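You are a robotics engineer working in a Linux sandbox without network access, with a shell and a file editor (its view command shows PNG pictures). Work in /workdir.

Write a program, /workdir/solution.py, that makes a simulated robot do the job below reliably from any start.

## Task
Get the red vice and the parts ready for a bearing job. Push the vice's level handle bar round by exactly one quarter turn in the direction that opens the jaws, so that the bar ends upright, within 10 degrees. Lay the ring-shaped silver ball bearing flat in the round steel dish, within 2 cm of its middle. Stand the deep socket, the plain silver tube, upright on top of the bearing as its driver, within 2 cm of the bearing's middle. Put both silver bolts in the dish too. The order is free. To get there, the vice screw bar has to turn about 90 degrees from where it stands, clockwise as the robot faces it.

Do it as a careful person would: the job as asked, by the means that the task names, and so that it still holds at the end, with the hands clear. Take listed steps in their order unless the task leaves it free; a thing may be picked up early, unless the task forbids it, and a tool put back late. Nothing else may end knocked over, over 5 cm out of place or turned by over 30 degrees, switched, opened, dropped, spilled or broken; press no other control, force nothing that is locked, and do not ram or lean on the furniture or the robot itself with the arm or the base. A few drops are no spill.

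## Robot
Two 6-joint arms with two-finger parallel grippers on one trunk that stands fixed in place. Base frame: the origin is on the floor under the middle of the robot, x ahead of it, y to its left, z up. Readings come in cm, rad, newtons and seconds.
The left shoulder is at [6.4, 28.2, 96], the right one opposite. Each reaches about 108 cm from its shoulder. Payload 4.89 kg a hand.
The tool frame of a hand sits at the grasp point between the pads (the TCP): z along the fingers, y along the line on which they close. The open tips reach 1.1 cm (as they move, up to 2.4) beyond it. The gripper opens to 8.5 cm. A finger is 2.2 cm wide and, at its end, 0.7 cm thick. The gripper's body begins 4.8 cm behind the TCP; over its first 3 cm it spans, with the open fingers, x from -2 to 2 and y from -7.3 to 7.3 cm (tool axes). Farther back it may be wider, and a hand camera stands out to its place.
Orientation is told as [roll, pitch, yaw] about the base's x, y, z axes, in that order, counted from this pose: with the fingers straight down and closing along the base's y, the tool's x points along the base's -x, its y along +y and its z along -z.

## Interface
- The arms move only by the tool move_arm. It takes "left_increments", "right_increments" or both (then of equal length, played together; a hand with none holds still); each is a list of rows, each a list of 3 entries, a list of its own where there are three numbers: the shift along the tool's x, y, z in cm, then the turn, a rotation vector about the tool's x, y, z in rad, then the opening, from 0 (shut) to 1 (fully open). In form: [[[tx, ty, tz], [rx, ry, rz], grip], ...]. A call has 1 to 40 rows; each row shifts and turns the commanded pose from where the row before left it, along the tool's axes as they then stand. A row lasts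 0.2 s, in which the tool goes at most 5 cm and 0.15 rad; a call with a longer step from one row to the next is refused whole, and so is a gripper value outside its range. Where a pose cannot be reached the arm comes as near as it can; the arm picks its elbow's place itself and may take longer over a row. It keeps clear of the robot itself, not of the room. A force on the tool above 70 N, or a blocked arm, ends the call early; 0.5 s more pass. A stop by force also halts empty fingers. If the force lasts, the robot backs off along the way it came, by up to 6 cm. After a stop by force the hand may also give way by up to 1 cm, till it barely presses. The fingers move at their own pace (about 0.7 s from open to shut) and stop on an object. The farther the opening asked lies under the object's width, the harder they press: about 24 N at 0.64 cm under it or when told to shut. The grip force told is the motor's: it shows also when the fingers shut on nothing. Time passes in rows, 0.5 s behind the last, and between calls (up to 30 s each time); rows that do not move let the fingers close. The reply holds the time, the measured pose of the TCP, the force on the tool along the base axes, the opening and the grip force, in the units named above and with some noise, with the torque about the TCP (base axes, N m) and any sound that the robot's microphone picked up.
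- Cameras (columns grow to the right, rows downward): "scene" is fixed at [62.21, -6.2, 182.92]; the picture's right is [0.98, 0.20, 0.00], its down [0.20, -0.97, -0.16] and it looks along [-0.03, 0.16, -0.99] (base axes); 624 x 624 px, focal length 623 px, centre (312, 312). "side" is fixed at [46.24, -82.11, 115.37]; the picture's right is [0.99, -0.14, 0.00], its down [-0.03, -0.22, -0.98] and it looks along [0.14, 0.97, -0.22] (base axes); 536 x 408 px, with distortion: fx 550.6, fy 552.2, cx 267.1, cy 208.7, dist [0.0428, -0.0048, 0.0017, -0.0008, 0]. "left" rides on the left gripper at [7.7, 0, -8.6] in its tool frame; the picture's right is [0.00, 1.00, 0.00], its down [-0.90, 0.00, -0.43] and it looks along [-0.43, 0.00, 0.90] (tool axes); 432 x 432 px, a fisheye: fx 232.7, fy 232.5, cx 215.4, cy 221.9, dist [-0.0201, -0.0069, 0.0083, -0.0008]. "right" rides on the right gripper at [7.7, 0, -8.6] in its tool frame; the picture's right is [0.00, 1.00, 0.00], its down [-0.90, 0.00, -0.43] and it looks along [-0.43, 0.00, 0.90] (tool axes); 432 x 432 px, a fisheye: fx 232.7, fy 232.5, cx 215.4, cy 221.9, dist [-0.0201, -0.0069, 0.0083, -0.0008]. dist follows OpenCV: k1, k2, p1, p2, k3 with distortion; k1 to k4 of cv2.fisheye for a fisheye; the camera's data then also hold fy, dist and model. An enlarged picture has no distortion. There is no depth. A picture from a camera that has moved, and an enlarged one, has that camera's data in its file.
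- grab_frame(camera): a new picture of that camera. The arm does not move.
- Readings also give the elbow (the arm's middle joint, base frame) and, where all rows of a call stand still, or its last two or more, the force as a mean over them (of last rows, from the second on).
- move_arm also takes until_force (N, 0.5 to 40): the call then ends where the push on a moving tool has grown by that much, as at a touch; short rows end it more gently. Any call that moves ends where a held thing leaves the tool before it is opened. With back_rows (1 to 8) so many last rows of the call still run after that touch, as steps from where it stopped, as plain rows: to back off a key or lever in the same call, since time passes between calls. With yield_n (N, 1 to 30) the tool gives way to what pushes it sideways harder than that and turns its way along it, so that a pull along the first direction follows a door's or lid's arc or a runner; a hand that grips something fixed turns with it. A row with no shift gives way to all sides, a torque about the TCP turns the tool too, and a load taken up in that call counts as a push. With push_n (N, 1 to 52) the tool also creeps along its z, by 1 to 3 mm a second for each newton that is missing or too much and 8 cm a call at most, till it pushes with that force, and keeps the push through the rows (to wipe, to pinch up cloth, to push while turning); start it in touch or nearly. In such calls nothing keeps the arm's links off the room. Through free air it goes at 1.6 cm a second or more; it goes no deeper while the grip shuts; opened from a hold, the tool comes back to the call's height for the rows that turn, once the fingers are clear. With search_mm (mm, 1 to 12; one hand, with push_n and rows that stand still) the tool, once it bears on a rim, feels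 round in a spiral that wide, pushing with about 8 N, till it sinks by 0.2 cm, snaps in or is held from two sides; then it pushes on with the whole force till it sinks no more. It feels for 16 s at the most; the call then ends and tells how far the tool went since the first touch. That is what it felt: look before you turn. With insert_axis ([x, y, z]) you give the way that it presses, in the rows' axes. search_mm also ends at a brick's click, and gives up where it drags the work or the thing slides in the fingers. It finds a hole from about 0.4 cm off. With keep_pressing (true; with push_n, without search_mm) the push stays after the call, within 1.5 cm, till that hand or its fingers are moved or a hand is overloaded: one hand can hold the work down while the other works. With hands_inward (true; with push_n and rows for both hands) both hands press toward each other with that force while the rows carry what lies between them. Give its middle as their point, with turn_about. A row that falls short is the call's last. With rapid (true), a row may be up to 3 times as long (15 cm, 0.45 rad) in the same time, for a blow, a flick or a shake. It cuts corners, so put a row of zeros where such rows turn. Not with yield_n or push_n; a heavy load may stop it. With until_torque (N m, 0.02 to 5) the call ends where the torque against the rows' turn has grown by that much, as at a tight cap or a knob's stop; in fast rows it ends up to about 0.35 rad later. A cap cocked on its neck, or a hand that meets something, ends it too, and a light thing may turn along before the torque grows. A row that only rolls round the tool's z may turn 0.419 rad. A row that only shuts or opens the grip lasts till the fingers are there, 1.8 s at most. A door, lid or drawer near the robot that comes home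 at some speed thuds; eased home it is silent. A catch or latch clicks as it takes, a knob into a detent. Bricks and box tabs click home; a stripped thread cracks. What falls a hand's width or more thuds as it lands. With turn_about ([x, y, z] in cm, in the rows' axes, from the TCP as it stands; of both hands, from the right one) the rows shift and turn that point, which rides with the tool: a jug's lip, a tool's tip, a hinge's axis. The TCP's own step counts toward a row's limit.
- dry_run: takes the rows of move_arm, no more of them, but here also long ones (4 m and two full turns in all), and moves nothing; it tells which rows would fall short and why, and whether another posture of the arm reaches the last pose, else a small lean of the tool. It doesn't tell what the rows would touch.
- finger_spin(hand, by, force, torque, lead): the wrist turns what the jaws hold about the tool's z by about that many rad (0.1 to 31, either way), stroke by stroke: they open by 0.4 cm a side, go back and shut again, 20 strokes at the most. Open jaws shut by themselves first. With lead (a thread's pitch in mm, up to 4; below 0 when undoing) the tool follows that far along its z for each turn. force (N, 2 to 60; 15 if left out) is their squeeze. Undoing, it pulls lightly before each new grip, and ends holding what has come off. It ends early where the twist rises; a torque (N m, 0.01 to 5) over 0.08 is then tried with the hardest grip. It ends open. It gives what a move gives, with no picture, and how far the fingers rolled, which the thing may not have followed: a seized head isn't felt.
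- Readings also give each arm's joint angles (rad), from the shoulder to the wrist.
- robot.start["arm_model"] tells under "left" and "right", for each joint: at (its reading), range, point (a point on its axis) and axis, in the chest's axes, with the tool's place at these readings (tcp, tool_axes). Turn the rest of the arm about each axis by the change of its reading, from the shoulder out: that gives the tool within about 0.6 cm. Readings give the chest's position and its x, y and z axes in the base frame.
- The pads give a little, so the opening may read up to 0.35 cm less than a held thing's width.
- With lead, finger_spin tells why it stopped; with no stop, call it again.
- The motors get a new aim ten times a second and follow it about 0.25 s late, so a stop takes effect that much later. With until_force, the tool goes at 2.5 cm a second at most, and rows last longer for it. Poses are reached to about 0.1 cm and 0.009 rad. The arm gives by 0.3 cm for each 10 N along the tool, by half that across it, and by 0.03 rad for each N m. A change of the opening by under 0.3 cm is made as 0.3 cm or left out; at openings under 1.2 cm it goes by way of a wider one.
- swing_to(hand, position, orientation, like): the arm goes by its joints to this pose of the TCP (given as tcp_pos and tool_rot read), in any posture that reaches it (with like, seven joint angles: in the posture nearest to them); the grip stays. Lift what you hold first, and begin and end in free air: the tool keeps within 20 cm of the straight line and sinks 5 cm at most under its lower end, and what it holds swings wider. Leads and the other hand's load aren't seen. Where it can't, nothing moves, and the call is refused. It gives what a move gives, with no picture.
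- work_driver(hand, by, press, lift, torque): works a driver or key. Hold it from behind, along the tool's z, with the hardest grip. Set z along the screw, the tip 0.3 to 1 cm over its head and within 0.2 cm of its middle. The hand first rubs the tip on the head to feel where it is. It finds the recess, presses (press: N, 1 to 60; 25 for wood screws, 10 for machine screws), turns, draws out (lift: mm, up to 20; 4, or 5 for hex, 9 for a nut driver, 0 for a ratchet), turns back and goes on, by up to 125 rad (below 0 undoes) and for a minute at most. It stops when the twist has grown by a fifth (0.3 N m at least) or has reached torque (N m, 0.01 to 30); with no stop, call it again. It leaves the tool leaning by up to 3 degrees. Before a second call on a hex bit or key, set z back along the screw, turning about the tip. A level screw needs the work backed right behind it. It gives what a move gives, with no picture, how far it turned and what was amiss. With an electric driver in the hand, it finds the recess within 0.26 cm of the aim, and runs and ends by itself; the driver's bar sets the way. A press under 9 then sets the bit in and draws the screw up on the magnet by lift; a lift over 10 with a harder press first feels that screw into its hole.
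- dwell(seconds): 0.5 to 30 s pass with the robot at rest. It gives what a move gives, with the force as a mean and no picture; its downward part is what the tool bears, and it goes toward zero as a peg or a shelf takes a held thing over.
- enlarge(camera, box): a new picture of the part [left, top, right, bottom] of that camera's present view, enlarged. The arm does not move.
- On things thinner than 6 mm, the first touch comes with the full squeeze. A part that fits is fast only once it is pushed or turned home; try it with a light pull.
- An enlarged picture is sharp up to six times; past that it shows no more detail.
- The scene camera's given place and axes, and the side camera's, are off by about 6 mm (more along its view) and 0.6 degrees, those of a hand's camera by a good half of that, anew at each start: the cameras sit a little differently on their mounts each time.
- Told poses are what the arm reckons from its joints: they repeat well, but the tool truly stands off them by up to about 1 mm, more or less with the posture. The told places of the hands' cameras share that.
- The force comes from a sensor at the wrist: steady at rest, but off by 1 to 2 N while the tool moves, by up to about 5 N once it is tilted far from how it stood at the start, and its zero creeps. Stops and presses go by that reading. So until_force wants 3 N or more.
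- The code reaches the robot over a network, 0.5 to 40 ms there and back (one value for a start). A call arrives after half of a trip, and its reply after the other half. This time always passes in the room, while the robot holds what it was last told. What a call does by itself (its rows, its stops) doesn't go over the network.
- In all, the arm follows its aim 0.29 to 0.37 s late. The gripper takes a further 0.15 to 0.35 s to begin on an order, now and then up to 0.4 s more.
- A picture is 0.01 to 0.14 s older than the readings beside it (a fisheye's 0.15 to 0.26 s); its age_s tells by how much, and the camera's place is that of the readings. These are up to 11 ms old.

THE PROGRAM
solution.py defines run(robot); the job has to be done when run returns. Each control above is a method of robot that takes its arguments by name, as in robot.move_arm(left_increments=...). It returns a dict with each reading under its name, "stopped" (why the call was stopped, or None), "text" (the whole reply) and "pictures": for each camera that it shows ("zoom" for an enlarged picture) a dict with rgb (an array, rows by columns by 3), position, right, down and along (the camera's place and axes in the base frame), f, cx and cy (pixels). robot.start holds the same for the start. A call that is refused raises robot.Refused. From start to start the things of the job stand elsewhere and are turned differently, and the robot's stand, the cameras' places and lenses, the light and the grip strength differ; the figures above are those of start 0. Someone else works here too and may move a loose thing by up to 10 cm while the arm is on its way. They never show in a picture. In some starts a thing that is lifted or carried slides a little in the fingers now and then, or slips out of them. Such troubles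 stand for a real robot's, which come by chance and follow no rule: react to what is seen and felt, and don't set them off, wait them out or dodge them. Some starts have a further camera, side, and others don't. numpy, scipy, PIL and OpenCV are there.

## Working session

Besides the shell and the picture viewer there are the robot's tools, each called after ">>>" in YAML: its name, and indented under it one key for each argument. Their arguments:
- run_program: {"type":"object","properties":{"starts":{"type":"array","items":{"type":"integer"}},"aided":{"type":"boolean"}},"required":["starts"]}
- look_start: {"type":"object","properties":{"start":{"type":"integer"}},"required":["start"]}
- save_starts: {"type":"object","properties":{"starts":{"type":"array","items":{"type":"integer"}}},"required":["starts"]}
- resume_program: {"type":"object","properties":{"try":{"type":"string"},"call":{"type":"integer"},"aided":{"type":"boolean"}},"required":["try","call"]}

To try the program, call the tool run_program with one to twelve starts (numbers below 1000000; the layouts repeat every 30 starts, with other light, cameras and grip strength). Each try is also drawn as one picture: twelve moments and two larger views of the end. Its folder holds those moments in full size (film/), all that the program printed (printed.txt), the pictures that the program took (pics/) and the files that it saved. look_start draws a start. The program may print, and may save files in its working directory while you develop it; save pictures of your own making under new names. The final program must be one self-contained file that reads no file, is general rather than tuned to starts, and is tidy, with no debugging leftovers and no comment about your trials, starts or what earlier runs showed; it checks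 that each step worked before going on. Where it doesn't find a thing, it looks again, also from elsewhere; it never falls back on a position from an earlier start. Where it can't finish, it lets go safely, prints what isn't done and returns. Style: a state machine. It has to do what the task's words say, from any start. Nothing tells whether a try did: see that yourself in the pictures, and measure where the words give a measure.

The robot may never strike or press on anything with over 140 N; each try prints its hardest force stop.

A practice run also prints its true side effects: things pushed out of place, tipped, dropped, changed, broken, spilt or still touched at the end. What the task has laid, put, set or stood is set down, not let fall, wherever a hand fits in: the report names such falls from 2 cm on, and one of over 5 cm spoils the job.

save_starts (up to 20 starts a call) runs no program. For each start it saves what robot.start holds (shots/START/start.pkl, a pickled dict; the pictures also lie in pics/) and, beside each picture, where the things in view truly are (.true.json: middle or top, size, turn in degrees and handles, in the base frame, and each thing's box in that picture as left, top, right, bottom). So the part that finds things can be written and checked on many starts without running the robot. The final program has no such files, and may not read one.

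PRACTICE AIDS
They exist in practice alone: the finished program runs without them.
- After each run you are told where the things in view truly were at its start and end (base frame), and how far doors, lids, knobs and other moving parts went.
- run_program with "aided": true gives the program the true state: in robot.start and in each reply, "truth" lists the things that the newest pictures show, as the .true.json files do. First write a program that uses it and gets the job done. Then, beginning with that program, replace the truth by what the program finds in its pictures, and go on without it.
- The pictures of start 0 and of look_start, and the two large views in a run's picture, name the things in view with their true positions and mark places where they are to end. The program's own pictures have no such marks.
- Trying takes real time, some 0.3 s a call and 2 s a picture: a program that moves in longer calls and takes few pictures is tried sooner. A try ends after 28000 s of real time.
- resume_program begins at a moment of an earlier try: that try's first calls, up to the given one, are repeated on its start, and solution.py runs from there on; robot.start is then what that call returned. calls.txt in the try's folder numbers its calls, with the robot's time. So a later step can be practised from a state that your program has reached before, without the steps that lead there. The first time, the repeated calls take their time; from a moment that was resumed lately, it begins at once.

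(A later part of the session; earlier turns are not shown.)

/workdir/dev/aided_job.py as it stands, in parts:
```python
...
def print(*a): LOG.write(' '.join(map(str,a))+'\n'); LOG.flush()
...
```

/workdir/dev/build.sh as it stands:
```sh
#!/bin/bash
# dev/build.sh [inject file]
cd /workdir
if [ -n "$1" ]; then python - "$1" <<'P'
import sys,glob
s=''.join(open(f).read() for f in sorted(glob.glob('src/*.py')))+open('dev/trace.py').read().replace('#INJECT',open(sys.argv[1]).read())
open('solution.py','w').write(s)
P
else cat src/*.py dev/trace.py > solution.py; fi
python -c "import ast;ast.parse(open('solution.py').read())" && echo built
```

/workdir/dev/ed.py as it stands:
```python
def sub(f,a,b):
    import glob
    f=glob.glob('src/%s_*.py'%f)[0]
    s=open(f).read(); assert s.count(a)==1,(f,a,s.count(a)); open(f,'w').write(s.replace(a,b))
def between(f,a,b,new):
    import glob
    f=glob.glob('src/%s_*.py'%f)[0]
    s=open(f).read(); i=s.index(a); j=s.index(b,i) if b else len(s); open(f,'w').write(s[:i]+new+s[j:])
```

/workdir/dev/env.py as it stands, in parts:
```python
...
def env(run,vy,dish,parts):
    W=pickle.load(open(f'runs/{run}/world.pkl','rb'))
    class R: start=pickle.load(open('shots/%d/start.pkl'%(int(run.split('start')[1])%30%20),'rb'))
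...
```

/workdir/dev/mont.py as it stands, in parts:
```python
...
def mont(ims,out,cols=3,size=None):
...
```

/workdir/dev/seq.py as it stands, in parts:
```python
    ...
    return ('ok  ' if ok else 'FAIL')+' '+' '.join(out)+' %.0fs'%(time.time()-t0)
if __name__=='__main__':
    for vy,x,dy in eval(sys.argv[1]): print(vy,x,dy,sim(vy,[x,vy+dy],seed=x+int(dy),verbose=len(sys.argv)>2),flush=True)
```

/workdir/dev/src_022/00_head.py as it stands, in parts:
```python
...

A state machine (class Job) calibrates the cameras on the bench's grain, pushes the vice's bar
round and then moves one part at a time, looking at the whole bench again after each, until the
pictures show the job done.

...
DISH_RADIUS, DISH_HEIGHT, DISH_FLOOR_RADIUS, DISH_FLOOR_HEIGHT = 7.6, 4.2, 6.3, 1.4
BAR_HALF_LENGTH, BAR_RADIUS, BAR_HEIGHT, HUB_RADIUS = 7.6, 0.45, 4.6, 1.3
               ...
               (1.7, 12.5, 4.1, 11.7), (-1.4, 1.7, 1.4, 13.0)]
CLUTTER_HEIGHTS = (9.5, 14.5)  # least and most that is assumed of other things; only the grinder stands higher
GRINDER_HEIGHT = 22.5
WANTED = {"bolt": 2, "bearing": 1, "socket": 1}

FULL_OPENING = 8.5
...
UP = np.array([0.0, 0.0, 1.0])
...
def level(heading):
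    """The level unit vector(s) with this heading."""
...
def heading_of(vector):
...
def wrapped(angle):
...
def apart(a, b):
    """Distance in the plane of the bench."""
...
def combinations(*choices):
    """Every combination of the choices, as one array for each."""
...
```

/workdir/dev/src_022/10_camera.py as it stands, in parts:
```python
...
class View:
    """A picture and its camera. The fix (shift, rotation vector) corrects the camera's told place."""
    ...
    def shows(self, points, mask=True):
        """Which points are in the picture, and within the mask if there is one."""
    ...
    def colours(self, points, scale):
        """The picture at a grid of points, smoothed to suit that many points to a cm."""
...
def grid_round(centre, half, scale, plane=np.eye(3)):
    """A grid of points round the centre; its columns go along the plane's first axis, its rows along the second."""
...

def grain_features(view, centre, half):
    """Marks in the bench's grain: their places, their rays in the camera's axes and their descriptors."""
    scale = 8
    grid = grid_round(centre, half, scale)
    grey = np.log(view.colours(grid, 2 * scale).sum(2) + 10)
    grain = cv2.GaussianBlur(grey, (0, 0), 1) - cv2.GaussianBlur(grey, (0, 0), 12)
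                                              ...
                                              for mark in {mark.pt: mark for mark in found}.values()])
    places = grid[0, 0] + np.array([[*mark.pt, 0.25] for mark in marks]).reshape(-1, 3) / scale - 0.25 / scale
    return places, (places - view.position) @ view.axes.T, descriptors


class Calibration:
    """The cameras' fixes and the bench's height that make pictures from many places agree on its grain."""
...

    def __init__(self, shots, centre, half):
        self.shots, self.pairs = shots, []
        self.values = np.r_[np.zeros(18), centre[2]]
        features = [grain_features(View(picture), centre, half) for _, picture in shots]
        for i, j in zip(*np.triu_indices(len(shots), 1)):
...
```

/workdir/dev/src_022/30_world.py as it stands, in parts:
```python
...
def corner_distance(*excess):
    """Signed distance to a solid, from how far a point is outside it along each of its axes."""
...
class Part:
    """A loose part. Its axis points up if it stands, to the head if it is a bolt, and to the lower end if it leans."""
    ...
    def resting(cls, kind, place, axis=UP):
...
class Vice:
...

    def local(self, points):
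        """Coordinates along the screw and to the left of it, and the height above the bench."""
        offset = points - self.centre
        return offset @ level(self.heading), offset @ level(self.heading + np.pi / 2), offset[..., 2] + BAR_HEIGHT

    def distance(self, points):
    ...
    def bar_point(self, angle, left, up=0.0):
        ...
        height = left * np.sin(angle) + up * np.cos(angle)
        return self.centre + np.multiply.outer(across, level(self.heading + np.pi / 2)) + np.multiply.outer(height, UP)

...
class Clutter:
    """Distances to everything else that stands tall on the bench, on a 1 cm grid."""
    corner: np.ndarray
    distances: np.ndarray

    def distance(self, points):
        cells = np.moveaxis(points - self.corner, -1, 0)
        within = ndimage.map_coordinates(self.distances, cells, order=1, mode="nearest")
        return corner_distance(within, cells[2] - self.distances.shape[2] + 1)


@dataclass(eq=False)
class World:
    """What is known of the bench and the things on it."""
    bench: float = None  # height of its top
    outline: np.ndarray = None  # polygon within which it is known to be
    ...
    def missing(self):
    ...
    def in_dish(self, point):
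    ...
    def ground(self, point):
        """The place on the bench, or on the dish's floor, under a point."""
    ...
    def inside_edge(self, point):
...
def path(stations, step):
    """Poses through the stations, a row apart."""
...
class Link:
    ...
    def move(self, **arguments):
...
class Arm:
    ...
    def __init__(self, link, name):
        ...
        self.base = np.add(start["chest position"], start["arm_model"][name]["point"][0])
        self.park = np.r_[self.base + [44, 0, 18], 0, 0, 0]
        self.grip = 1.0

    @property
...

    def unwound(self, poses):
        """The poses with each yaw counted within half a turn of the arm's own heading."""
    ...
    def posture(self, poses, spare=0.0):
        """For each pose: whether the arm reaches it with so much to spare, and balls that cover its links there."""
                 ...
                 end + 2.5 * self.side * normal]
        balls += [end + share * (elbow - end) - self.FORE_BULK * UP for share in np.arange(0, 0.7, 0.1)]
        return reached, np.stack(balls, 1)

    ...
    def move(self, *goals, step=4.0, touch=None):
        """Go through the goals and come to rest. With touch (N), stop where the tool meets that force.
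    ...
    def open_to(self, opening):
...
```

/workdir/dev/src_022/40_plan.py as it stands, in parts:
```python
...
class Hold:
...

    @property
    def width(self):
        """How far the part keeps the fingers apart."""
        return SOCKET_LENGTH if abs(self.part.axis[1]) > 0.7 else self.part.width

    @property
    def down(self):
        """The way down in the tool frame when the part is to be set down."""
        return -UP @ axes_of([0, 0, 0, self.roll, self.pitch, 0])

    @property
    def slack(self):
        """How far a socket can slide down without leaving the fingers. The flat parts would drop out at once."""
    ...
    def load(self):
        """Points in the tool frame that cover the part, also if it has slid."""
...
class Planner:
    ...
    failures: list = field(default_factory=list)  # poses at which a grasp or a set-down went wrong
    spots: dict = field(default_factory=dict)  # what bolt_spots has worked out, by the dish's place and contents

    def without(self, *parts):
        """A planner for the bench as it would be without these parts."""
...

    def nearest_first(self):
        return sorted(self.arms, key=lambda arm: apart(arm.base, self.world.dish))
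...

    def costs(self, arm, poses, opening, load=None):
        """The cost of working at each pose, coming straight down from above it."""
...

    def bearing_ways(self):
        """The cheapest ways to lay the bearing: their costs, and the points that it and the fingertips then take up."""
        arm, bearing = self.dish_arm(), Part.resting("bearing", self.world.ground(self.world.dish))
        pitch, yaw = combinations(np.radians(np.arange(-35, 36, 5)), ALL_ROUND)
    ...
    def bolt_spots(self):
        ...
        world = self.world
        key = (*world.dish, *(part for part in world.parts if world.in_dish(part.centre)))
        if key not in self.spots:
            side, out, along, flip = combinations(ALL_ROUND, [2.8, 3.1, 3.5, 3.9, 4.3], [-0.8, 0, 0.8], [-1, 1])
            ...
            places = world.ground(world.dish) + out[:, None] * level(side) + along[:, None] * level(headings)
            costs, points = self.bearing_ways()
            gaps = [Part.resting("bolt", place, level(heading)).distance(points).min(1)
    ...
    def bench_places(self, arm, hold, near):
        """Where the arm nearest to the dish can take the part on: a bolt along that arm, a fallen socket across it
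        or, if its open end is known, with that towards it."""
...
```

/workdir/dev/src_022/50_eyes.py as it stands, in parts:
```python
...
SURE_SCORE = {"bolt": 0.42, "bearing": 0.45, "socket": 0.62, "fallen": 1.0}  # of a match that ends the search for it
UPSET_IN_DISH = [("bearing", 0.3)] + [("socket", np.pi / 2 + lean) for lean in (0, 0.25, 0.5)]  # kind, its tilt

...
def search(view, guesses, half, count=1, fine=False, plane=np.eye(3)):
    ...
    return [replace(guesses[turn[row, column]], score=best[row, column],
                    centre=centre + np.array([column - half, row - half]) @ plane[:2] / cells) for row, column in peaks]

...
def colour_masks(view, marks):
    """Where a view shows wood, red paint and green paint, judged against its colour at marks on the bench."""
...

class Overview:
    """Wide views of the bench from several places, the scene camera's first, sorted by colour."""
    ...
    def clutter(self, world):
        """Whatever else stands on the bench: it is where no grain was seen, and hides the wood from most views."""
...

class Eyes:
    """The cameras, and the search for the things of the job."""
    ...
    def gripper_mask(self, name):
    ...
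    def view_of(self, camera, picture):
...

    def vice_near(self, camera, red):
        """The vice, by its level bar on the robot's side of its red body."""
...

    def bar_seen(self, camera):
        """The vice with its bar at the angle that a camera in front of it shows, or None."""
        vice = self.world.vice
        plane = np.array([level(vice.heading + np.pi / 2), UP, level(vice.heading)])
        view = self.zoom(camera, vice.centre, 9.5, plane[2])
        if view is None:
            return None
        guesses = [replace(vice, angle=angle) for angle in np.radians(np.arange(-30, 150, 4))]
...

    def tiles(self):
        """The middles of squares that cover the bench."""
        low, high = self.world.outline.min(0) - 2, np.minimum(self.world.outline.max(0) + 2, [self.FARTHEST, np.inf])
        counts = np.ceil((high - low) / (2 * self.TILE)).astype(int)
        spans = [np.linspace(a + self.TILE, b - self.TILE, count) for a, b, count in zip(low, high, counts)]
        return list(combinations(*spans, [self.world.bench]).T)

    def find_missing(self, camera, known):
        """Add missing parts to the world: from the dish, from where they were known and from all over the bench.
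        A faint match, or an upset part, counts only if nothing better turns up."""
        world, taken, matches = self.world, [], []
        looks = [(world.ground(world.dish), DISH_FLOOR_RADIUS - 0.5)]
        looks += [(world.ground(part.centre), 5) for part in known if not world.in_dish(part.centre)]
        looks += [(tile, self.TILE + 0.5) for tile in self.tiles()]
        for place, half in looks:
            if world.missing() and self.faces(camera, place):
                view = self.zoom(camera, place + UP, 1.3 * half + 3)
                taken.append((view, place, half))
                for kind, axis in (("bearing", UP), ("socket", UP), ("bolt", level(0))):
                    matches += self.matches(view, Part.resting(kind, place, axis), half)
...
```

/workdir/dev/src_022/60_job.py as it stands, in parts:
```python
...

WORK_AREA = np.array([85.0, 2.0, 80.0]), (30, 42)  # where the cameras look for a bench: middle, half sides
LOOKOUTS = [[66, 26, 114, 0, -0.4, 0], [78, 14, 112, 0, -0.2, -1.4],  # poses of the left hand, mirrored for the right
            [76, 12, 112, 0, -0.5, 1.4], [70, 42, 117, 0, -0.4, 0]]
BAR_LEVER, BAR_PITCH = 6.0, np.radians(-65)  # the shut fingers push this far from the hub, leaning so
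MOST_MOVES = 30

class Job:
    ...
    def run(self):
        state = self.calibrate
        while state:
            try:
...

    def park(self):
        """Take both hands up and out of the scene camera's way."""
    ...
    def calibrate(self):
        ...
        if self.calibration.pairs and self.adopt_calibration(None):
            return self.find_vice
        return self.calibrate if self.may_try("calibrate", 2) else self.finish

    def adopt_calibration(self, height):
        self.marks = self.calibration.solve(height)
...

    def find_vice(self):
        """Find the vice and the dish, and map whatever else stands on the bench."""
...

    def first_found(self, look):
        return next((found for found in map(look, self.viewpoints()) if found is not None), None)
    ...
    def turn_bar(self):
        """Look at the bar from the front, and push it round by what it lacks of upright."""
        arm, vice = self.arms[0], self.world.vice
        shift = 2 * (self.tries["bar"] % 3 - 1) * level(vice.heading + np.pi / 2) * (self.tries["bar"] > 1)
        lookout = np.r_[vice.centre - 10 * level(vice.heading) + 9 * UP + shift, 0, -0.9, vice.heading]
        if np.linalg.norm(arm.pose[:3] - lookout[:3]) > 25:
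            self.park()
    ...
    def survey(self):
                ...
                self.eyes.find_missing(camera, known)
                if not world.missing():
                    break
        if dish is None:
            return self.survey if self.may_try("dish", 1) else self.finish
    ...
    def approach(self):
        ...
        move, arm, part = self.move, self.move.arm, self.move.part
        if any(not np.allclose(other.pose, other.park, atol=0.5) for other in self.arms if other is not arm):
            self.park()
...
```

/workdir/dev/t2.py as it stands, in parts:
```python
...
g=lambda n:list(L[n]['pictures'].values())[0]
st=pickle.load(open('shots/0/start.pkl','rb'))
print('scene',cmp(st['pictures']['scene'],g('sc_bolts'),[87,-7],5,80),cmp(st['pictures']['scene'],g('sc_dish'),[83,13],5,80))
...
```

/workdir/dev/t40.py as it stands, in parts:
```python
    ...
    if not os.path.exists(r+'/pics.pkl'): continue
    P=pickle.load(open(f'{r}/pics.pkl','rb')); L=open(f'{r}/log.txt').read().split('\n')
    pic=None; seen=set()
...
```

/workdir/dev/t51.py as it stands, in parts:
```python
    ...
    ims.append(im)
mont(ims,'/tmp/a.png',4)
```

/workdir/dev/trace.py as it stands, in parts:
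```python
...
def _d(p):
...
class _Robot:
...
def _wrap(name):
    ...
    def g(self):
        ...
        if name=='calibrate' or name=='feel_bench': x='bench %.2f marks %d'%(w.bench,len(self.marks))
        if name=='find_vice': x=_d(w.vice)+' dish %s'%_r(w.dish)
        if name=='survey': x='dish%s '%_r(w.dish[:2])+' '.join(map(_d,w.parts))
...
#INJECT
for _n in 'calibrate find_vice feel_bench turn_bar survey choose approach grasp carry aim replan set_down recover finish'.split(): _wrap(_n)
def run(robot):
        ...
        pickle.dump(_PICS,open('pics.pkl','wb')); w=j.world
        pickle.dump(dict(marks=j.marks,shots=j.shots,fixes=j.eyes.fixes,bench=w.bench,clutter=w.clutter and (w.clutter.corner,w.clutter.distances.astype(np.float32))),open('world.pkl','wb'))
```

```bash
cd /workdir; python - <<'E'
import glob,pickle,numpy as np
print(np.round([pickle.load(open(d,'rb'))['pictures']['scene']['position'] for d in sorted(glob.glob('shots/*/start.pkl'))]).astype(int).tolist())
E
cat > /tmp/e.py <<'E'
import sys; sys.path.insert(0,'dev')
from ed import *
sub('00','''A state machine (class Job) calibrates the cameras on the bench's grain, pushes the vice's bar
round and then moves one part at a time, looking at the whole bench again after each, until the
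pictures show the job done.''','''A state machine (class Job) finds the vice, calibrates the cameras on the bench's grain behind it,
pushes the vice's bar round and then moves one part at a time, looking at the whole bench again
after each, until the pictures show the job done.''')
sub('00','''CLUTTER_HEIGHTS = (9.5, 14.5)  # least and most that is assumed of other things; only the grinder stands higher
GRINDER_HEIGHT = 22.5
''','''# Bands across the vice: (from, to) along the screw, height above the bench, and whether they are red.
VICE_PAINT = [(-4.0, 0.0, 1.6, False), (4.6, 5.8, 11.7, True), (6.6, 7.8, 11.7, False), (8.6, 9.8, 11.7, True),
              (14.0, 18.0, 1.6, True)]
CLUTTER_HEIGHTS = (9.5, 14.5)  # least and most that is assumed of other small things
GRINDER_HEIGHT, TALLEST = 22.5, 43.0  # of the green grinder, and of any other bulky thing, such as the scale
USUAL_BENCH = 80.0  # height that is assumed until it has been measured
''')
sub('10','''def grain_features(view, centre, half):
    """Marks in the bench's grain: their places, their rays in the camera's axes and their descriptors."""
    scale = 8
    grid = grid_round(centre, half, scale)
''','''def grain_features(view, centre, half, plane):
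    """Marks in the bench's grain: their places, their rays in the camera's axes and their descriptors."""
    scale = 8
    grid = grid_round(centre, half, scale, plane)
''')
sub('10','''    places = grid[0, 0] + np.array([[*mark.pt, 0.25] for mark in marks]).reshape(-1, 3) / scale - 0.25 / scale
''','''    places = grid[0, 0] + (np.reshape([mark.pt for mark in marks], (-1, 2)) - 0.25) @ plane[:2] / scale
''')
sub('10','def __init__(self, shots, centre, half):','def __init__(self, shots, centre, half, plane):')
sub('10','grain_features(View(picture), centre, half) for','grain_features(View(picture), centre, half, plane) for')
sub('30','''    def local(self, points):
        """Coordinates along the screw and to the left of it, and the height above the bench."""
        offset = points - self.centre
        return offset @ level(self.heading), offset @ level(self.heading + np.pi / 2), offset[..., 2] + BAR_HEIGHT
''','''    @property
    def axes(self):
        """The directions along the screw, to the left of it and up."""
        return np.array([level(self.heading), level(self.heading + np.pi / 2), UP])

    def local(self, points):
        """Coordinates along the screw and to the left of it, and the height above the bench."""
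        return np.moveaxis((points - self.centre) @ self.axes.T + BAR_HEIGHT * UP, -1, 0)

    def point(self, along, left, height=0.0):
        return self.centre + np.array([along, left, height - BAR_HEIGHT]) @ self.axes
''')
sub('30','''        return self.centre + np.multiply.outer(across, level(self.heading + np.pi / 2)) + np.multiply.outer(height, UP)''','''        return self.centre + np.stack([across, height], -1) @ self.axes[1:]''')
sub('30','''    corner: np.ndarray
    distances: np.ndarray

    def distance(self, points):
        cells = np.moveaxis(points - self.corner, -1, 0)
        within = ndimage.map_coordinates(self.distances, cells, order=1, mode="nearest")
        return corner_distance(within, cells[2] - self.distances.shape[2] + 1)
''','''    corner: np.ndarray
    axes: np.ndarray
    distances: np.ndarray

    def distance(self, points):
        cells = (points - self.corner) @ self.axes.T
        within = ndimage.map_coordinates(self.distances, np.moveaxis(cells, -1, 0), order=1, mode="nearest")
        outside = np.maximum(-cells, cells - self.distances.shape + 1)
        return corner_distance(within, *np.moveaxis(outside, -1, 0))
''')
sub('30','''    bench: float = None  # height of its top''','''    bench: float = USUAL_BENCH  # height of its top''')
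sub('30','''        self.park = np.r_[self.base + [44, 0, 18], 0, 0, 0]
        self.grip = 1.0
''','''        self.park, self.grip = self.overhead(), 1.0

    def overhead(self, swing=0.0, out=44.0):
        """A pose above everything on the bench: so far out from the arm's base, swung so far to its own side."""
        heading = self.side * swing
        return np.r_[(self.base + out * level(heading))[:2], USUAL_BENCH + TALLEST + 3, 0, 0, heading]
''')
sub('30','''        balls += [end + share * (elbow - end) - self.FORE_BULK * UP for share in np.arange(0, 0.7, 0.1)]
''','''        balls += [end + share * (elbow - end) - self.FORE_BULK * UP for share in np.linspace(0, 1, 11)]
        inward = -self.side * self.OFFSET * normal
        balls += [elbow + share * inward - self.FORE_BULK * UP for share in (0.5, 1, 1.3)]
        balls += [elbow + inward + share * (self.base - elbow) for share in (0.2, 0.4, 0.6)]
''')
between('40','    def nearest_first(self):','    def costs(self','''    def handiest_first(self):
        """The arms, first the nearest of those that have room to work in the dish."""
        key = tuple(self.world.dish)
        if key not in self.worked_out:
            empty = self.without(*self.world.parts)
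            self.worked_out[key] = sorted(self.arms, key=lambda arm: (
                np.isinf(empty.bearing_ways(arm)[0]).all(), apart(arm.base, self.world.dish)))
        return self.worked_out[key]

    def dish_arm(self):
        return self.handiest_first()[0]

''')
s=open('src/40_plan.py').read().replace('nearest_first','handiest_first').replace('self.spots','self.worked_out'); open('src/40_plan.py','w').write(s)
sub('40','''    spots: dict = field(default_factory=dict)  # what bolt_spots has worked out, by the dish's place and contents''','''    worked_out: dict = field(default_factory=dict)  # results that depend only on the dish's place and contents''')
sub('40','''    def bearing_ways(self):''','''    def bearing_ways(self, arm):''')
sub('40','''        arm, bearing = self.dish_arm(), Part.resting("bearing", self.world.ground(self.world.dish))''','''        bearing = Part.resting("bearing", self.world.ground(self.world.dish))''')
sub('40','''costs, points = self.bearing_ways()''','''costs, points = self.bearing_ways(self.dish_arm())''')
sub('40','''        key = (*world.dish, *(part for part in world.parts if world.in_dish(part.centre)))''','''        key = (*world.dish, tuple(part for part in world.parts if world.in_dish(part.centre)))''')
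sub('40','''"""Where the arm nearest to the dish can take the part on: a bolt along that arm, a fallen socket across it''','''"""Where the arm that works in the dish can take the part on: a bolt along that arm, a fallen socket across it''')
sub('50','''centre=centre + np.array([column - half, row - half])''','''centre=centre + np.array([column - half, row - half])''')
between('50','class Overview:','class Eyes:','''def painted_vice(view, bench):
    """The vice, roughly, by its red body and the bare faces of its jaws; its bar is not on the far side."""
    scale = 2
    grid, patch = grid_round(np.array([60, 0, bench]), (50, 90), scale), grid_round(np.zeros(3), 13, scale)
    red, margin, best = colour_masks(view, grid)["red"], len(patch) // 2, []
    maps = [view.shows(grid + height * UP, red == painted).astype(np.float32) for *_, height, painted in VICE_PAINT]
    for heading in np.radians(np.arange(-100, 101, 5)):
        vice = Vice(BAR_HEIGHT * UP - 7 * level(heading), heading)
        along, left, _ = vice.local(patch)
        bands = [np.float32((along > near) & (along < far) & (abs(left) < 7)) for near, far, *_ in VICE_PAINT]
        scores = np.prod([cv2.matchTemplate(shown, band / band.sum(), cv2.TM_CCORR)
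                          for shown, band in zip(maps, bands)], 0)
        place = grid[margin:, margin:][np.unravel_index(scores.argmax(), scores.shape)]
        best.append(replace(vice, centre=place + vice.centre, score=scores.max()))
    return max(best, key=lambda vice: vice.score)


def map_clutter(world, views, marks):
    """Whatever else stands on the bench, from wide views (the scene camera's first) and the marks in its grain."""
    axes = world.vice.axes
    corner = ((marks @ axes.T).min(0) + [-3, 1, 0]) @ axes
    cells = corner + np.moveaxis(np.indices((80, 105, int(GRINDER_HEIGHT) + 2)), 0, -1) @ axes
    height = cells[..., 2] - world.bench
    views = [(view, colour_masks(view, marks)) for view in views if view.shows(marks).sum() > 20]
    wood, green = (np.array([2 * view.shows(cells, masks[colour]) - 1 * view.shows(cells) for view, masks in views])
                   for colour in ("wood", "green"))  # 1 where a view shows that colour, -1 where another
    known = (world.vice.distance(cells) < 2) | (apart(cells, world.dish) < DISH_RADIUS + 1.5)
    accounted_for = (KDTree(marks).query(cells[:, :, 0])[0] < 3.5) | known[:, :, 0]
    # A small thing is where no grain was seen, and hides the wood from most views.
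    low = (height < CLUTTER_HEIGHTS[1]) & ((wood < 0).sum(0) > np.maximum(1, 3 * (wood > 0).sum(0)))
    low &= (wood[0, ..., :1] <= 0) | (wood[..., :1].sum(0) <= 0)  # not where its foot is seen bare
    grinder = (height < GRINDER_HEIGHT) & (green > 0).any(0) & (green >= 0).all(0)
    solid = (low | grinder) & ~known & (ndimage.distance_transform_edt(accounted_for) < 4.5)[..., None]
    solid = ndimage.binary_opening(solid, np.ones((2, 4, 3)))
    labels, _ = ndimage.label(solid)
    solid &= (np.bincount(labels.ravel())[labels] > 80) & np.isin(labels, labels[height < CLUTTER_HEIGHTS[0]])
    solid |= solid.any(2, keepdims=True) & (height < CLUTTER_HEIGHTS[0])
    solid = np.maximum.accumulate(solid[..., ::-1], 2)[..., ::-1]
    # Over any wide stretch without grain, other than the grinder's, there may be something tall.
    unknown = ~accounted_for & (ndimage.distance_transform_edt(~(grinder & solid).any(2)) > 8)
    bulky = ndimage.distance_transform_edt(ndimage.distance_transform_edt(np.pad(unknown, 1))[1:-1, 1:-1] < 10) < 12
    solid = np.pad(solid, [(0, 0), (0, 0), (0, int(TALLEST) + 1 - solid.shape[2])])
    solid[bulky, int(CLUTTER_HEIGHTS[1]):] = True
    return Clutter(corner, axes, ndimage.distance_transform_edt(~solid) - 0.5)


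''')
between('50','    def vice_near(self','    def bar_seen','''    def find_vice(self, camera):
        """The vice by its paint and then, more exactly, by its level bar; or None."""
        vice = painted_vice(self.view_of(camera, self.grab(camera)), self.world.bench)
        view = self.zoom(camera, vice.centre, 12) if vice.score > 0.35 else None
        if view is None:
            return None
        for turns, half, fine in ((np.arange(-9, 10, 3), 2.5, False), (np.arange(-2, 3), 0.5, True)):
            guesses = [replace(vice, heading=vice.heading + turn) for turn in np.radians(turns)]
            vice = search(view, guesses, half, fine=fine)[0]
        return vice if vice.score > 0.3 else None

''')
sub('50','''        plane = np.array([level(vice.heading + np.pi / 2), UP, level(vice.heading)])
''','''        plane = vice.axes[[1, 2, 0]]
''')
between('50','    def tiles(self):','    def find_missing','''    def tiles(self):
        """The middles of squares that cover the bench as far as the arms reach, from the vice's right outwards."""
        world = self.world
        low, high = world.outline.min(0) - 2, np.minimum(world.outline.max(0) + 2, [self.FARTHEST, np.inf])
        counts = np.ceil((high - low) / (2 * self.TILE)).astype(int)
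        spans = [np.linspace(a + self.TILE, b - self.TILE, count) for a, b, count in zip(low, high, counts)]
        tiles = [tile for tile in combinations(*spans, [world.bench]).T if world.inside_edge(tile) > -self.TILE
                 and any(apart(tile, arm.base) < self.FARTHEST for arm in self.arms.values())]
        return sorted(tiles, key=lambda tile: apart(tile, world.vice.point(*PARTS_AREA[0])))

    def hidden_by(self, arm, pose):
        """The share of the area for loose parts that the arm, at this pose, hides from the scene camera."""
        vice, view = self.world.vice, self.outlook("scene")
        area = grid_round(vice.point(*PARTS_AREA[0]), PARTS_AREA[1], 0.3, vice.axes).reshape(-1, 1, 3)
        balls = np.r_[arm.posture(pose[None])[1][0], pose[:3] + np.outer([0, 7, 14], UP)]
        rays = (area - view.position) / np.linalg.norm(area - view.position, axis=-1, keepdims=True)
        return (np.linalg.norm(np.cross(rays, balls - view.position), axis=-1) < 8).any(1).mean()

''')
sub('50','''UPSET_IN_DISH = [''','''PARTS_AREA = (24, -16), (20, 28)  # where loose parts are sought first: middle from the vice, half sides
UPSET_IN_DISH = [''')
between('60','WORK_AREA =','BAR_LEVER,','''WORK_AREA = (30, -11), (30, 42)  # where the cameras look for the bench's grain: middle from the vice, half sides
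# Poses of the left hand over that area, mirrored for the right: along the screw, left of the middle, up, pitch, yaw.
LOOKOUTS = [(11, 26, 34, -0.4, 0), (23, 14, 32, -0.2, -1.4), (21, 12, 32, -0.5, 1.4), (15, 42, 37, -0.4, 0)]
''')
sub('60','state = self.calibrate\n','state = self.locate\n')
between('60','    def park(self):','    def adopt_calibration','''    def go_over(self, arm, goal):
        """Take the hand to a high pose by way of a point above everything, which needs no map of the bench."""
        raised = arm.pose
        raised[2] = max(raised[2], self.world.bench + GRINDER_HEIGHT + 5)
        via = (raised + goal) / 2
        via[2] = arm.park[2]
        return arm.move(raised, via, goal)

    def park(self):
        """Take both hands up and out of the scene camera's way."""
        for arm in self.arms:
            if not arm.parked and (self.world.clutter is None or self.go(arm, arm.park)):
                self.go_over(arm, arm.park)

    def lookouts(self, arm):
        """The arm's lookouts, drawn within its reach."""
        vice, poses = self.world.vice, []
        for along, left, height, pitch, yaw in LOOKOUTS:
            point = vice.point(along, WORK_AREA[0][1] + arm.side * left, height)
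            ahead = heading_of(point - arm.base)
            place = arm.base + np.clip(apart(point, arm.base), 45, 77) * level(ahead)
            turn = np.clip(vice.heading + arm.side * yaw - ahead, -1.9, 1.9)
            poses.append(np.r_[place[:2], point[2], 0, pitch, ahead + turn])
        return [pose for pose in poses if pose[0] > 25 and arm.posture(pose[None])[0][0]]

    def viewpoints(self):
        """The names of cameras that stand ready to look at the bench: the scene's, then each hand's at its lookouts."""
        self.park()
        yield "scene"
        for arm in self.arms:
            arm.open_to(FULL_OPENING)
            for pose in self.lookouts(arm):
                if not (self.go_over(arm, pose) if arm.parked else arm.move(pose)):
                    yield arm.name
            self.park()

    # States: getting to know the bench

    def locate(self):
        """Find the vice, if need be from other places, and choose where the hands wait."""
        self.world.vice = next(filter(None, map(self.eyes.find_vice, ("scene", "left", "right"))), None)
        if self.world.vice is None:
            if not self.may_try("locate", 3):
                return self.finish
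            for arm in self.arms:
                arm.park = arm.overhead(0.4 * (self.tries["locate"] - 2))
            self.park()
            return self.locate
        for arm in self.arms:
            arm.park = min((arm.overhead(swing, out) for swing, out in product((0, 0.35, 0.7), (44, 34))),
                           key=lambda pose: self.eyes.hidden_by(arm, pose) + 0.001 * apart(pose, arm.overhead()))
        return self.calibrate

    def calibrate(self):
        """Look at the bench with every camera and bring the cameras into agreement."""
        self.shots = [(camera, self.eyes.grab(camera)) for camera in self.viewpoints()]
        vice, ((along, left), half) = self.world.vice, WORK_AREA
        zooms = [self.eyes.zoom("scene", vice.point(along + x, left + y), 15) for x in (-14, 10) for y in (-24, 0, 24)]
        shots = self.shots[1:] + [("scene", view.picture) for view in zooms if view]
        self.calibration = Calibration(shots, vice.point(along, left), half, vice.axes)
        if self.calibration.pairs and self.adopt_calibration(None):
            return self.map_bench
        return self.calibrate if self.may_try("calibrate", 2) else self.finish

''')
between('60','    def find_vice(self):','    def first_found','''    def map_bench(self):
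        """Find the vice and the dish with the calibrated cameras, and map whatever else stands on the bench."""
        world = self.world
        vice, world.dish = self.first_found(self.eyes.find_vice), self.first_found(self.eyes.find_dish)
        if vice is None or world.dish is None:
            return self.calibrate if self.may_try("calibrate", 2) else self.finish
        world.vice = vice
        if world.clutter is None:
            world.clutter = map_clutter(world, [self.eyes.view_of(*shot) for shot in self.shots], self.marks)
        return self.turn_bar if self.bench_felt else self.survey

''')
sub('60','''        return self.find_vice

    def lower''','''        return self.map_bench

    def lower''')
sub('60','''        arm, vice = self.arms[0], self.world.vice
        shift = 2 * (self.tries["bar"] % 3 - 1) * level(vice.heading + np.pi / 2) * (self.tries["bar"] > 1)
        lookout = np.r_[vice.centre - 10 * level(vice.heading) + 9 * UP + shift, 0, -0.9, vice.heading]
''','''        vice = self.world.vice
        arm = min(self.arms, key=lambda arm: abs(wrapped(heading_of(vice.centre - arm.base) - vice.heading)))
        shift = 2 * (self.tries["bar"] % 3 - 1) * (self.tries["bar"] > 1)
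        lookout = np.r_[vice.point(-10, shift, BAR_HEIGHT + 9), 0, -0.9, vice.heading]
''')
sub('60','''        if any(not np.allclose(other.pose, other.park, atol=0.5) for other in self.arms if other is not arm):''','''        if not all(other.parked for other in self.arms if other is not arm):''')
sub('30','''    def unwound(self, poses):''','''    @property
    def parked(self):
        return np.allclose(self.pose, self.park, atol=0.5)

    def unwound(self, poses):''')
s=open('dev/trace.py').read()
s=s.replace("'calibrate find_vice feel","'locate calibrate map_bench feel").replace("if name=='find_vice': x=","if name=='locate': x=_d(w.vice)+' parks %s'%[_r(a.park) for a in self.arms]\n        if name=='map_bench': x=").replace("clutter=w.clutter and (w.clutter.corner,","vice=w.vice and (w.vice.centre,w.vice.heading),dish=w.dish,clutter=w.clutter and (w.clutter.corner,w.clutter.axes,")
open('dev/trace.py','w').write(s)
E
python /tmp/e.py && dev/build.sh; ls runs/021_start99 runs/020_start90
```

```text
[[62, -6, 183], [102, -3, 186], [43, -6, 188], [72, -1, 190], [82, -33, 189], [59, -6, 191], [66, 11, 192], [92, 14, 189], [34, 6, 186], [56, -29, 193], [47, -13, 189], [73, -1, 189], [93, 13, 190], [67, -28, 188], [71, -13, 190], [89, 8, 182], [65, -7, 194], [79, -10, 186], [37, -19, 188], [98, -3, 186], [97, 18, 212], [56, -22, 184], [60, -29, 193], [41, 3, 190], [107, -3, 220], [42, -5, 181], [91, -10, 183], [56, -23, 192], [19, -5, 187], [73, -7, 185]]
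built
runs/020_start90:
calls.txt
film
film.png
log.txt
pics
pics.pkl
printed.txt
solution.py
world.pkl

runs/021_start99:
calls.txt
film
film.png
log.txt
pics
pics.pkl
printed.txt
solution.py
world.pkl
```

```bash
cd /workdir; cat > dev/t53.py <<'E'
import sys,re; sys.path.insert(0,'dev')
from env import *
def rebuild(d):
    W=pickle.load(open(d+'/world.pkl','rb'))
    if 'vice' in W: vice,dish=Vice(*W['vice']),W['dish']
    else: vice=None
    l=[x for x in open(d+'/log.txt') if x.startswith(('find_vice','map_bench'))][0]
    if vice is None: vice=Vice(np.array(eval(re.search(r'vice(\[[^\]]*\]) h',l).group(1))),np.radians(float(re.search(r' h(\S+)',l).group(1))))
    dish=np.array(eval(re.search(r'dish (\[.*?\])',l).group(1)))
    w=World(W['bench'],cv2.convexHull(W['marks'][:,:2].astype(np.float32))[:,0],vice,None,dish)
    class R: start=pickle.load(open('shots/0/start.pkl','rb'))
    def blind(c):
        if c=='scene': return None
        p=dict(R.start['pictures'][c]); pic=[p2 for c2,p2 in W['shots'] if c2==c]
        if not pic: return None
        for k in ('f','fy','cx','cy','dist','rgb'): p[k]=pic[0][k]
        class R2: start=dict(R.start,pictures={c:p})
        e=Eyes.__new__(Eyes); e.robot=R2; return e.gripper_mask(c)
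    B={c:blind(c) for c in ('scene','left','right')}
    views=[View(p,W['fixes'][c],B[c]) for c,p in W['shots']]
    t0=time.time(); w.clutter=map_clutter(w,views,W['marks']); return w,views,W,time.time()-t0
if __name__=='__main__':
  ims=[]
  for d in sum([sorted(glob.glob('runs/'+p)) for p in sys.argv[1].split(',')],[]):
    w,views,W,dt=rebuild(d); S=3
    g=grid_round(w.vice.point(38,8),(48,58),S,w.vice.axes)
    im=(views[0].colours(g,S)*views[0].shows(g)[...,None]).astype(np.uint8).copy()
    for z,col in ((3,(255,255,255)),(12,(0,255,255)),(20,(0,255,0)),(35,(255,0,255))):
        m=(w.clutter.distance(g+z*UP)<0.01).astype(np.uint8)
        cv2.drawContours(im,cv2.findContours(m,cv2.RETR_LIST,cv2.CHAIN_APPROX_NONE)[0],-1,col,1)
    for p in ((W['marks']-g[0,0])@w.vice.axes.T*S).astype(int):
        if 0<=p[1]<im.shape[0] and 0<=p[0]<im.shape[1]: im[p[1],p[0]]=(0,0,255)
    cv2.putText(im,d[9:],(2,12),0,.45,(255,255,0),1); ims.append(im); print(d,'%.1fs'%dt,len(W['marks']))
  mont(ims,'/tmp/a.png',6)
E
python dev/t53.py '020_*,021_start10[2-7]'
```

```text
runs/020_start100 1.4s 4682
runs/020_start101 1.4s 3163
runs/020_start90 1.4s 5686
runs/020_start91 1.4s 4193
runs/020_start92 1.4s 4621
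runs/020_start93 1.4s 2389
runs/020_start94 1.4s 3544
runs/020_start95 1.4s 3766
runs/020_start96 1.5s 8421
runs/020_start97 1.4s 5174
runs/020_start98 1.3s 8079
runs/020_start99 1.3s 5729
runs/021_start102 1.3s 4308
runs/021_start103 1.3s 5125
runs/021_start104 1.2s 2350
runs/021_start105 1.3s 3963
runs/021_start106 1.3s 3557
runs/021_start107 1.5s 5684
```

View /tmp/a.png

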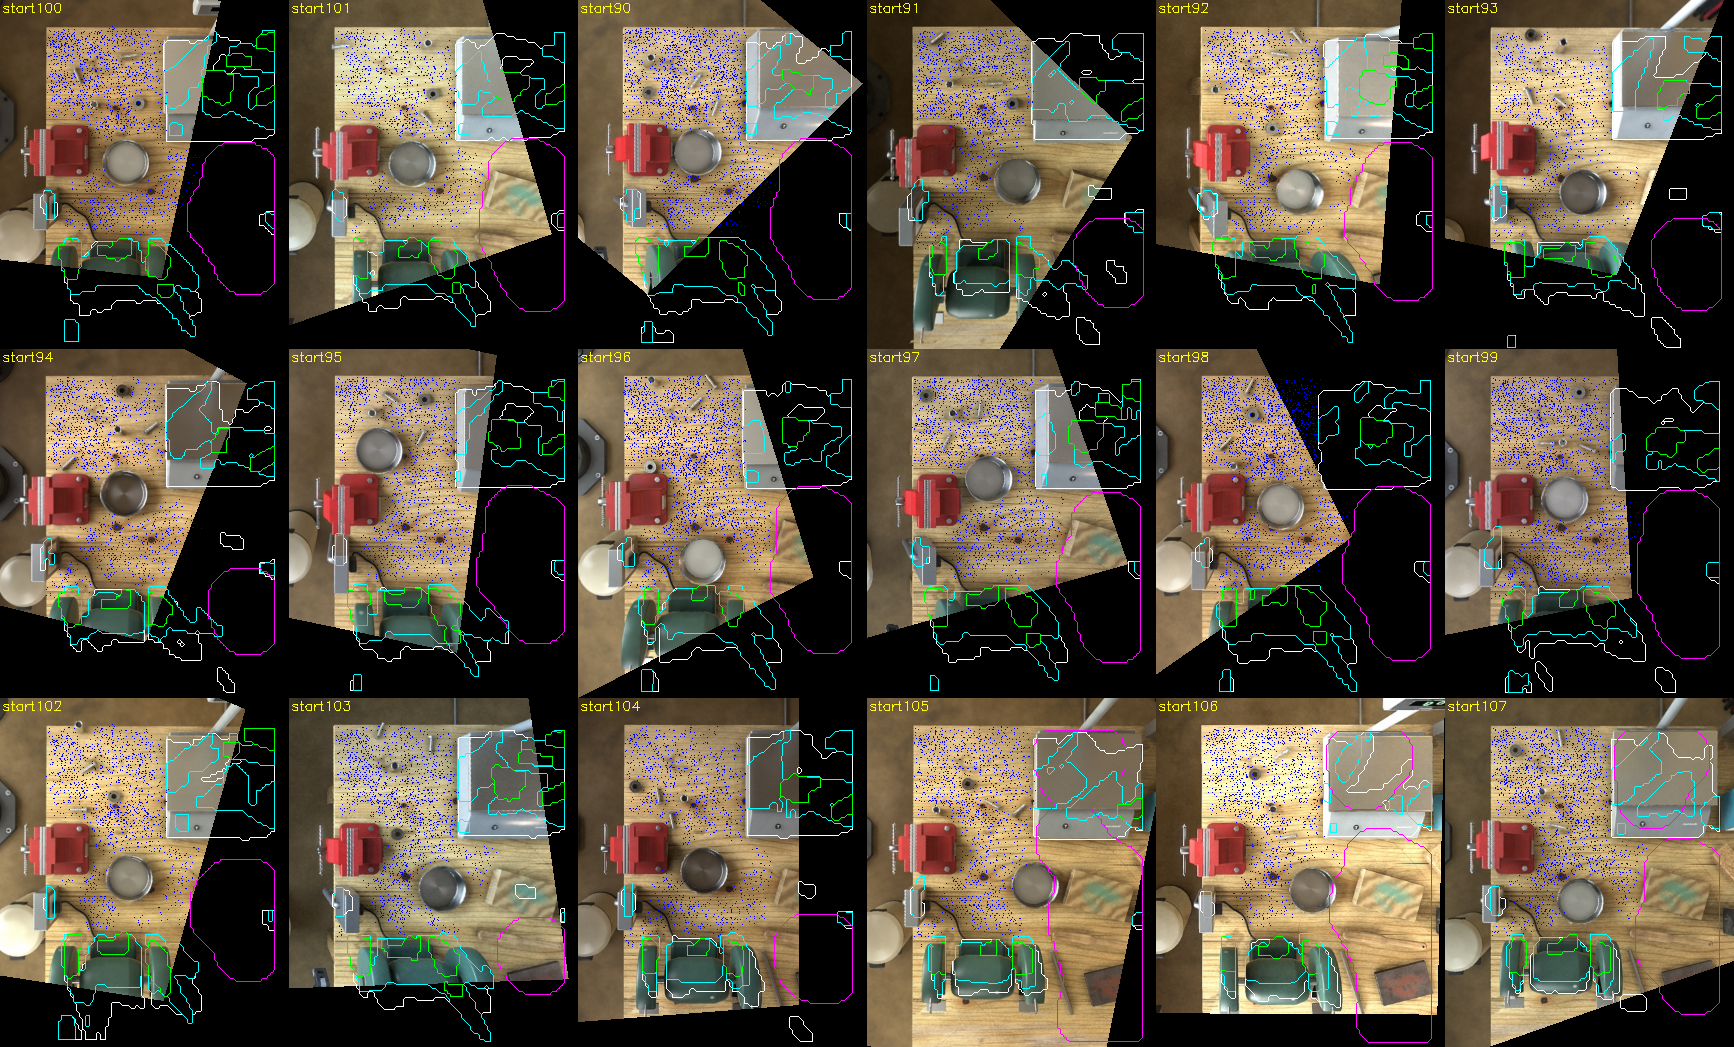

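```bash
cd /workdir; cat > /tmp/e.py <<'E'
import sys; sys.path.insert(0,'dev')
from ed import *
between('50','    # Over any wide stretch','    solid = np.pad(solid','''    # Any wide thing, other than the largest green one, may carry something tall.
    labels, _ = ndimage.label((grinder & solid)[..., :int(CLUTTER_HEIGHTS[0])].any(2))
    low_and_wide = labels == 1 + np.bincount(labels.ravel(), minlength=2)[1:].argmax()
    doubtful = ndimage.maximum_filter(solid.any(2), 13) & ~ndimage.maximum_filter(low_and_wide, 17) & ~accounted_for
    bulky = ndimage.maximum_filter(ndimage.minimum_filter(doubtful, 21, mode="constant"), 25)
''')
E
python /tmp/e.py; python dev/t53.py '020_*,021_start10[2-7]' >/dev/null
```

```text
(no output)
```

View /tmp/a.png

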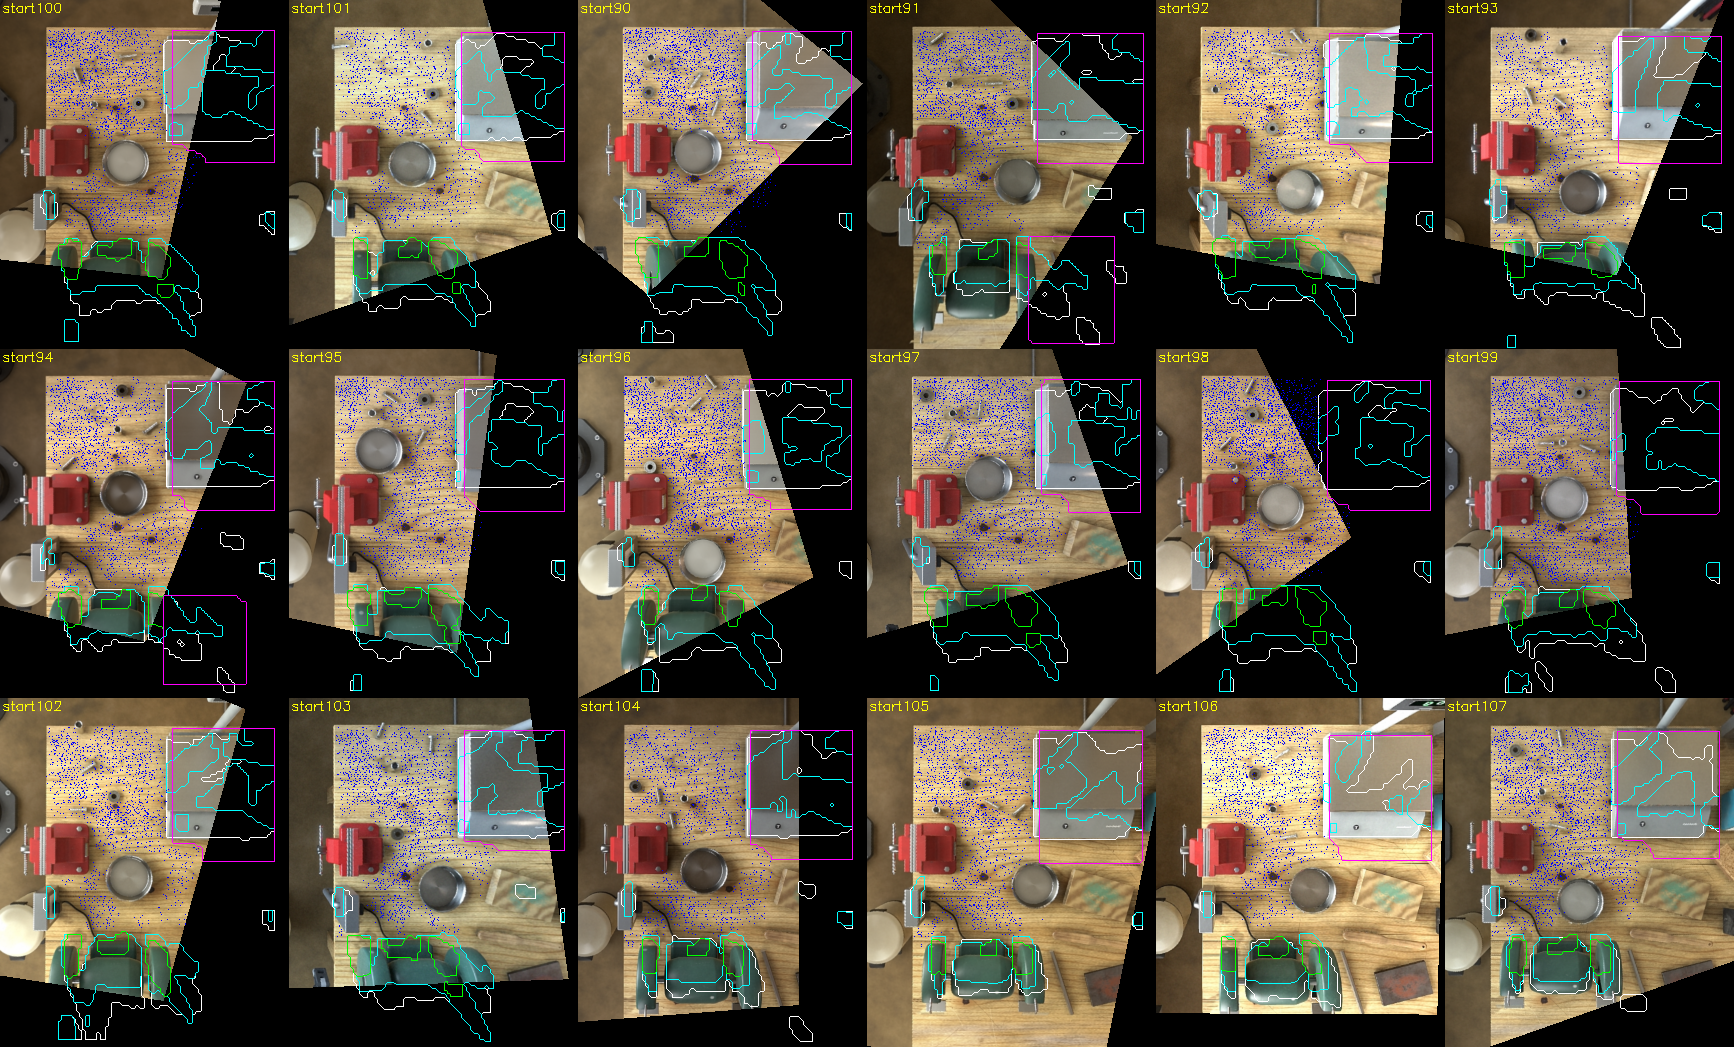

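```bash
cd /workdir; cat > /tmp/e.py <<'E'
import sys; sys.path.insert(0,'dev')
from ed import *
sub('60','''                if not world.missing():
                    break
''','''                if not world.missing() or not self.may_try("look", MOST_LOOKS):
                    break
''')
sub('60','MOST_MOVES = 30','MOST_MOVES, MOST_LOOKS = 30, 30  # of parts, and with a further camera for a missing part')
E
python /tmp/e.py; dev/build.sh
```

```text
built
```

>>> run_program:
  starts: [52,53]
  aided: true

```text
start 52: the program ran to its end; ended at 1008 s after 734 calls; force stops 0; side effects: none; picture: runs/025_start52/film.png
truly, at the start (base frame, cm): vice screw bar middle [50.9, -26.9, 84.6], turned to 0.0 degrees (shut 0.0, open 200.0); ball bearing race middle [48.9, -61.8, 80.6], turned -136.0 degrees; steel parts dish middle [89.6, -41.6, 82.1], turned -148.0 degrees; deep socket middle [58.7, -64.8, 83.0], turned 19.0 degrees; bolt middle [63.9, -58.7, 80.9], turned -68.0 degrees; bolt middle [36.7, -58.2, 80.9], turned 133.0 degrees; bench grinder plug middle [70.2, -21.5, 88.5], turned 45.0 degrees; vice jaw middle [56.2, -32.1, 87.0], slid to 0.0 (shut 0.0, open 8.0)
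truly, at the end (base frame, cm): vice screw bar middle [50.8, -26.8, 84.6], turned to 90.1 degrees (shut 0.0, open 200.0); ball bearing race middle [89.6, -41.5, 82.0], turned -90.0 degrees; steel parts dish middle [89.6, -41.6, 82.1], turned -148.0 degrees; deep socket middle [89.6, -41.4, 85.6], turned 19.0 degrees; bolt middle [86.4, -43.4, 82.3], turned -62.0 degrees; bolt middle [92.9, -39.8, 82.3], turned 119.0 degrees
truly, parts that move: vice screw bar turns from 0 (shut) to 200 (open) degrees: 0 at the start, 0 to 90.1 on the way, 90.1 at the end; vice jaw slides from 0 (shut) to 80 (open) mm: 0 at the start, 0 to 1.5 on the way, 1.5 at the end; bench grinder wheels turns from 0 (shut) to 180 (open) degrees: 0 at the start, 0 to 0 on the way, 0 at the end; shop scale tare button slides from 0 (shut) to 2 (open) mm: -0 at the start, -0 to -0 on the way, -0 at the end
Not done: both bolts in the dish.

start 53: the program ran to its end; ended at 330 s after 145 calls; force stops 0; side effects: none; picture: runs/025_start53/film.png
truly, at the start (base frame, cm): vice screw bar middle [72.0, 15.0, 84.6], turned to 0.0 degrees (shut 0.0, open 200.0); ball bearing race middle [68.7, -6.9, 80.6], turned -175.0 degrees; steel parts dish middle [80.3, -17.6, 82.1], turned -93.0 degrees; deep socket middle [51.8, 0.6, 83.0], turned -162.0 degrees; bolt middle [33.9, -21.5, 80.9], turned 51.0 degrees; bolt middle [45.2, 1.4, 80.9], turned -167.0 degrees; shop scale tare button middle [64.9, -39.0, 86.4], slid to -0.0 (shut 0.0, open 0.2); shop scale middle [50.5, -45.0, 101.0], turned 90.0 degrees; vice jaw middle [72.0, 7.6, 87.0], slid to 0.0 (shut 0.0, open 8.0); charger power key middle [61.5, -70.2, 91.5], slid to -0.0 (shut 0.0, open 0.2)
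truly, at the end (base frame, cm): vice screw bar middle [72.0, 15.2, 84.6], turned to 92.6 degrees (shut 0.0, open 200.0); ball bearing race middle [80.3, -17.7, 82.0], turned 20.0 degrees; steel parts dish middle [80.3, -17.6, 82.1], turned -93.0 degrees; deep socket middle [80.3, -17.8, 85.6], turned -157.0 degrees; bolt middle [80.1, -14.1, 82.3], turned -164.0 degrees; bolt middle [81.4, -21.1, 82.3], turned -166.0 degrees; shop scale middle [50.5, -45.0, 101.0], turned 90.0 degrees; shop scale tare button middle [64.9, -39.0, 86.4], slid to -0.0 (shut 0.0, open 0.2)
truly, parts that move: vice screw bar turns from 0 (shut) to 200 (open) degrees: 0 at the start, 0 to 92.6 on the way, 92.6 at the end; shop scale tare button slides from 0 (shut) to 2 (open) mm: -0 at the start, -0 to -0 on the way, -0 at the end; vice jaw slides from 0 (shut) to 80 (open) mm: 0 at the start, 0 to 1.5 on the way, 1.5 at the end; charger power key slides from 0 (shut) to 2 (open) mm: -0 at the start, -0 to -0 on the way, -0 at the end; bench grinder wheels turns from 0 (shut) to 180 (open) degrees: 0 at the start, 0 to 0 on the way, 0 at the end
The job is done.
```

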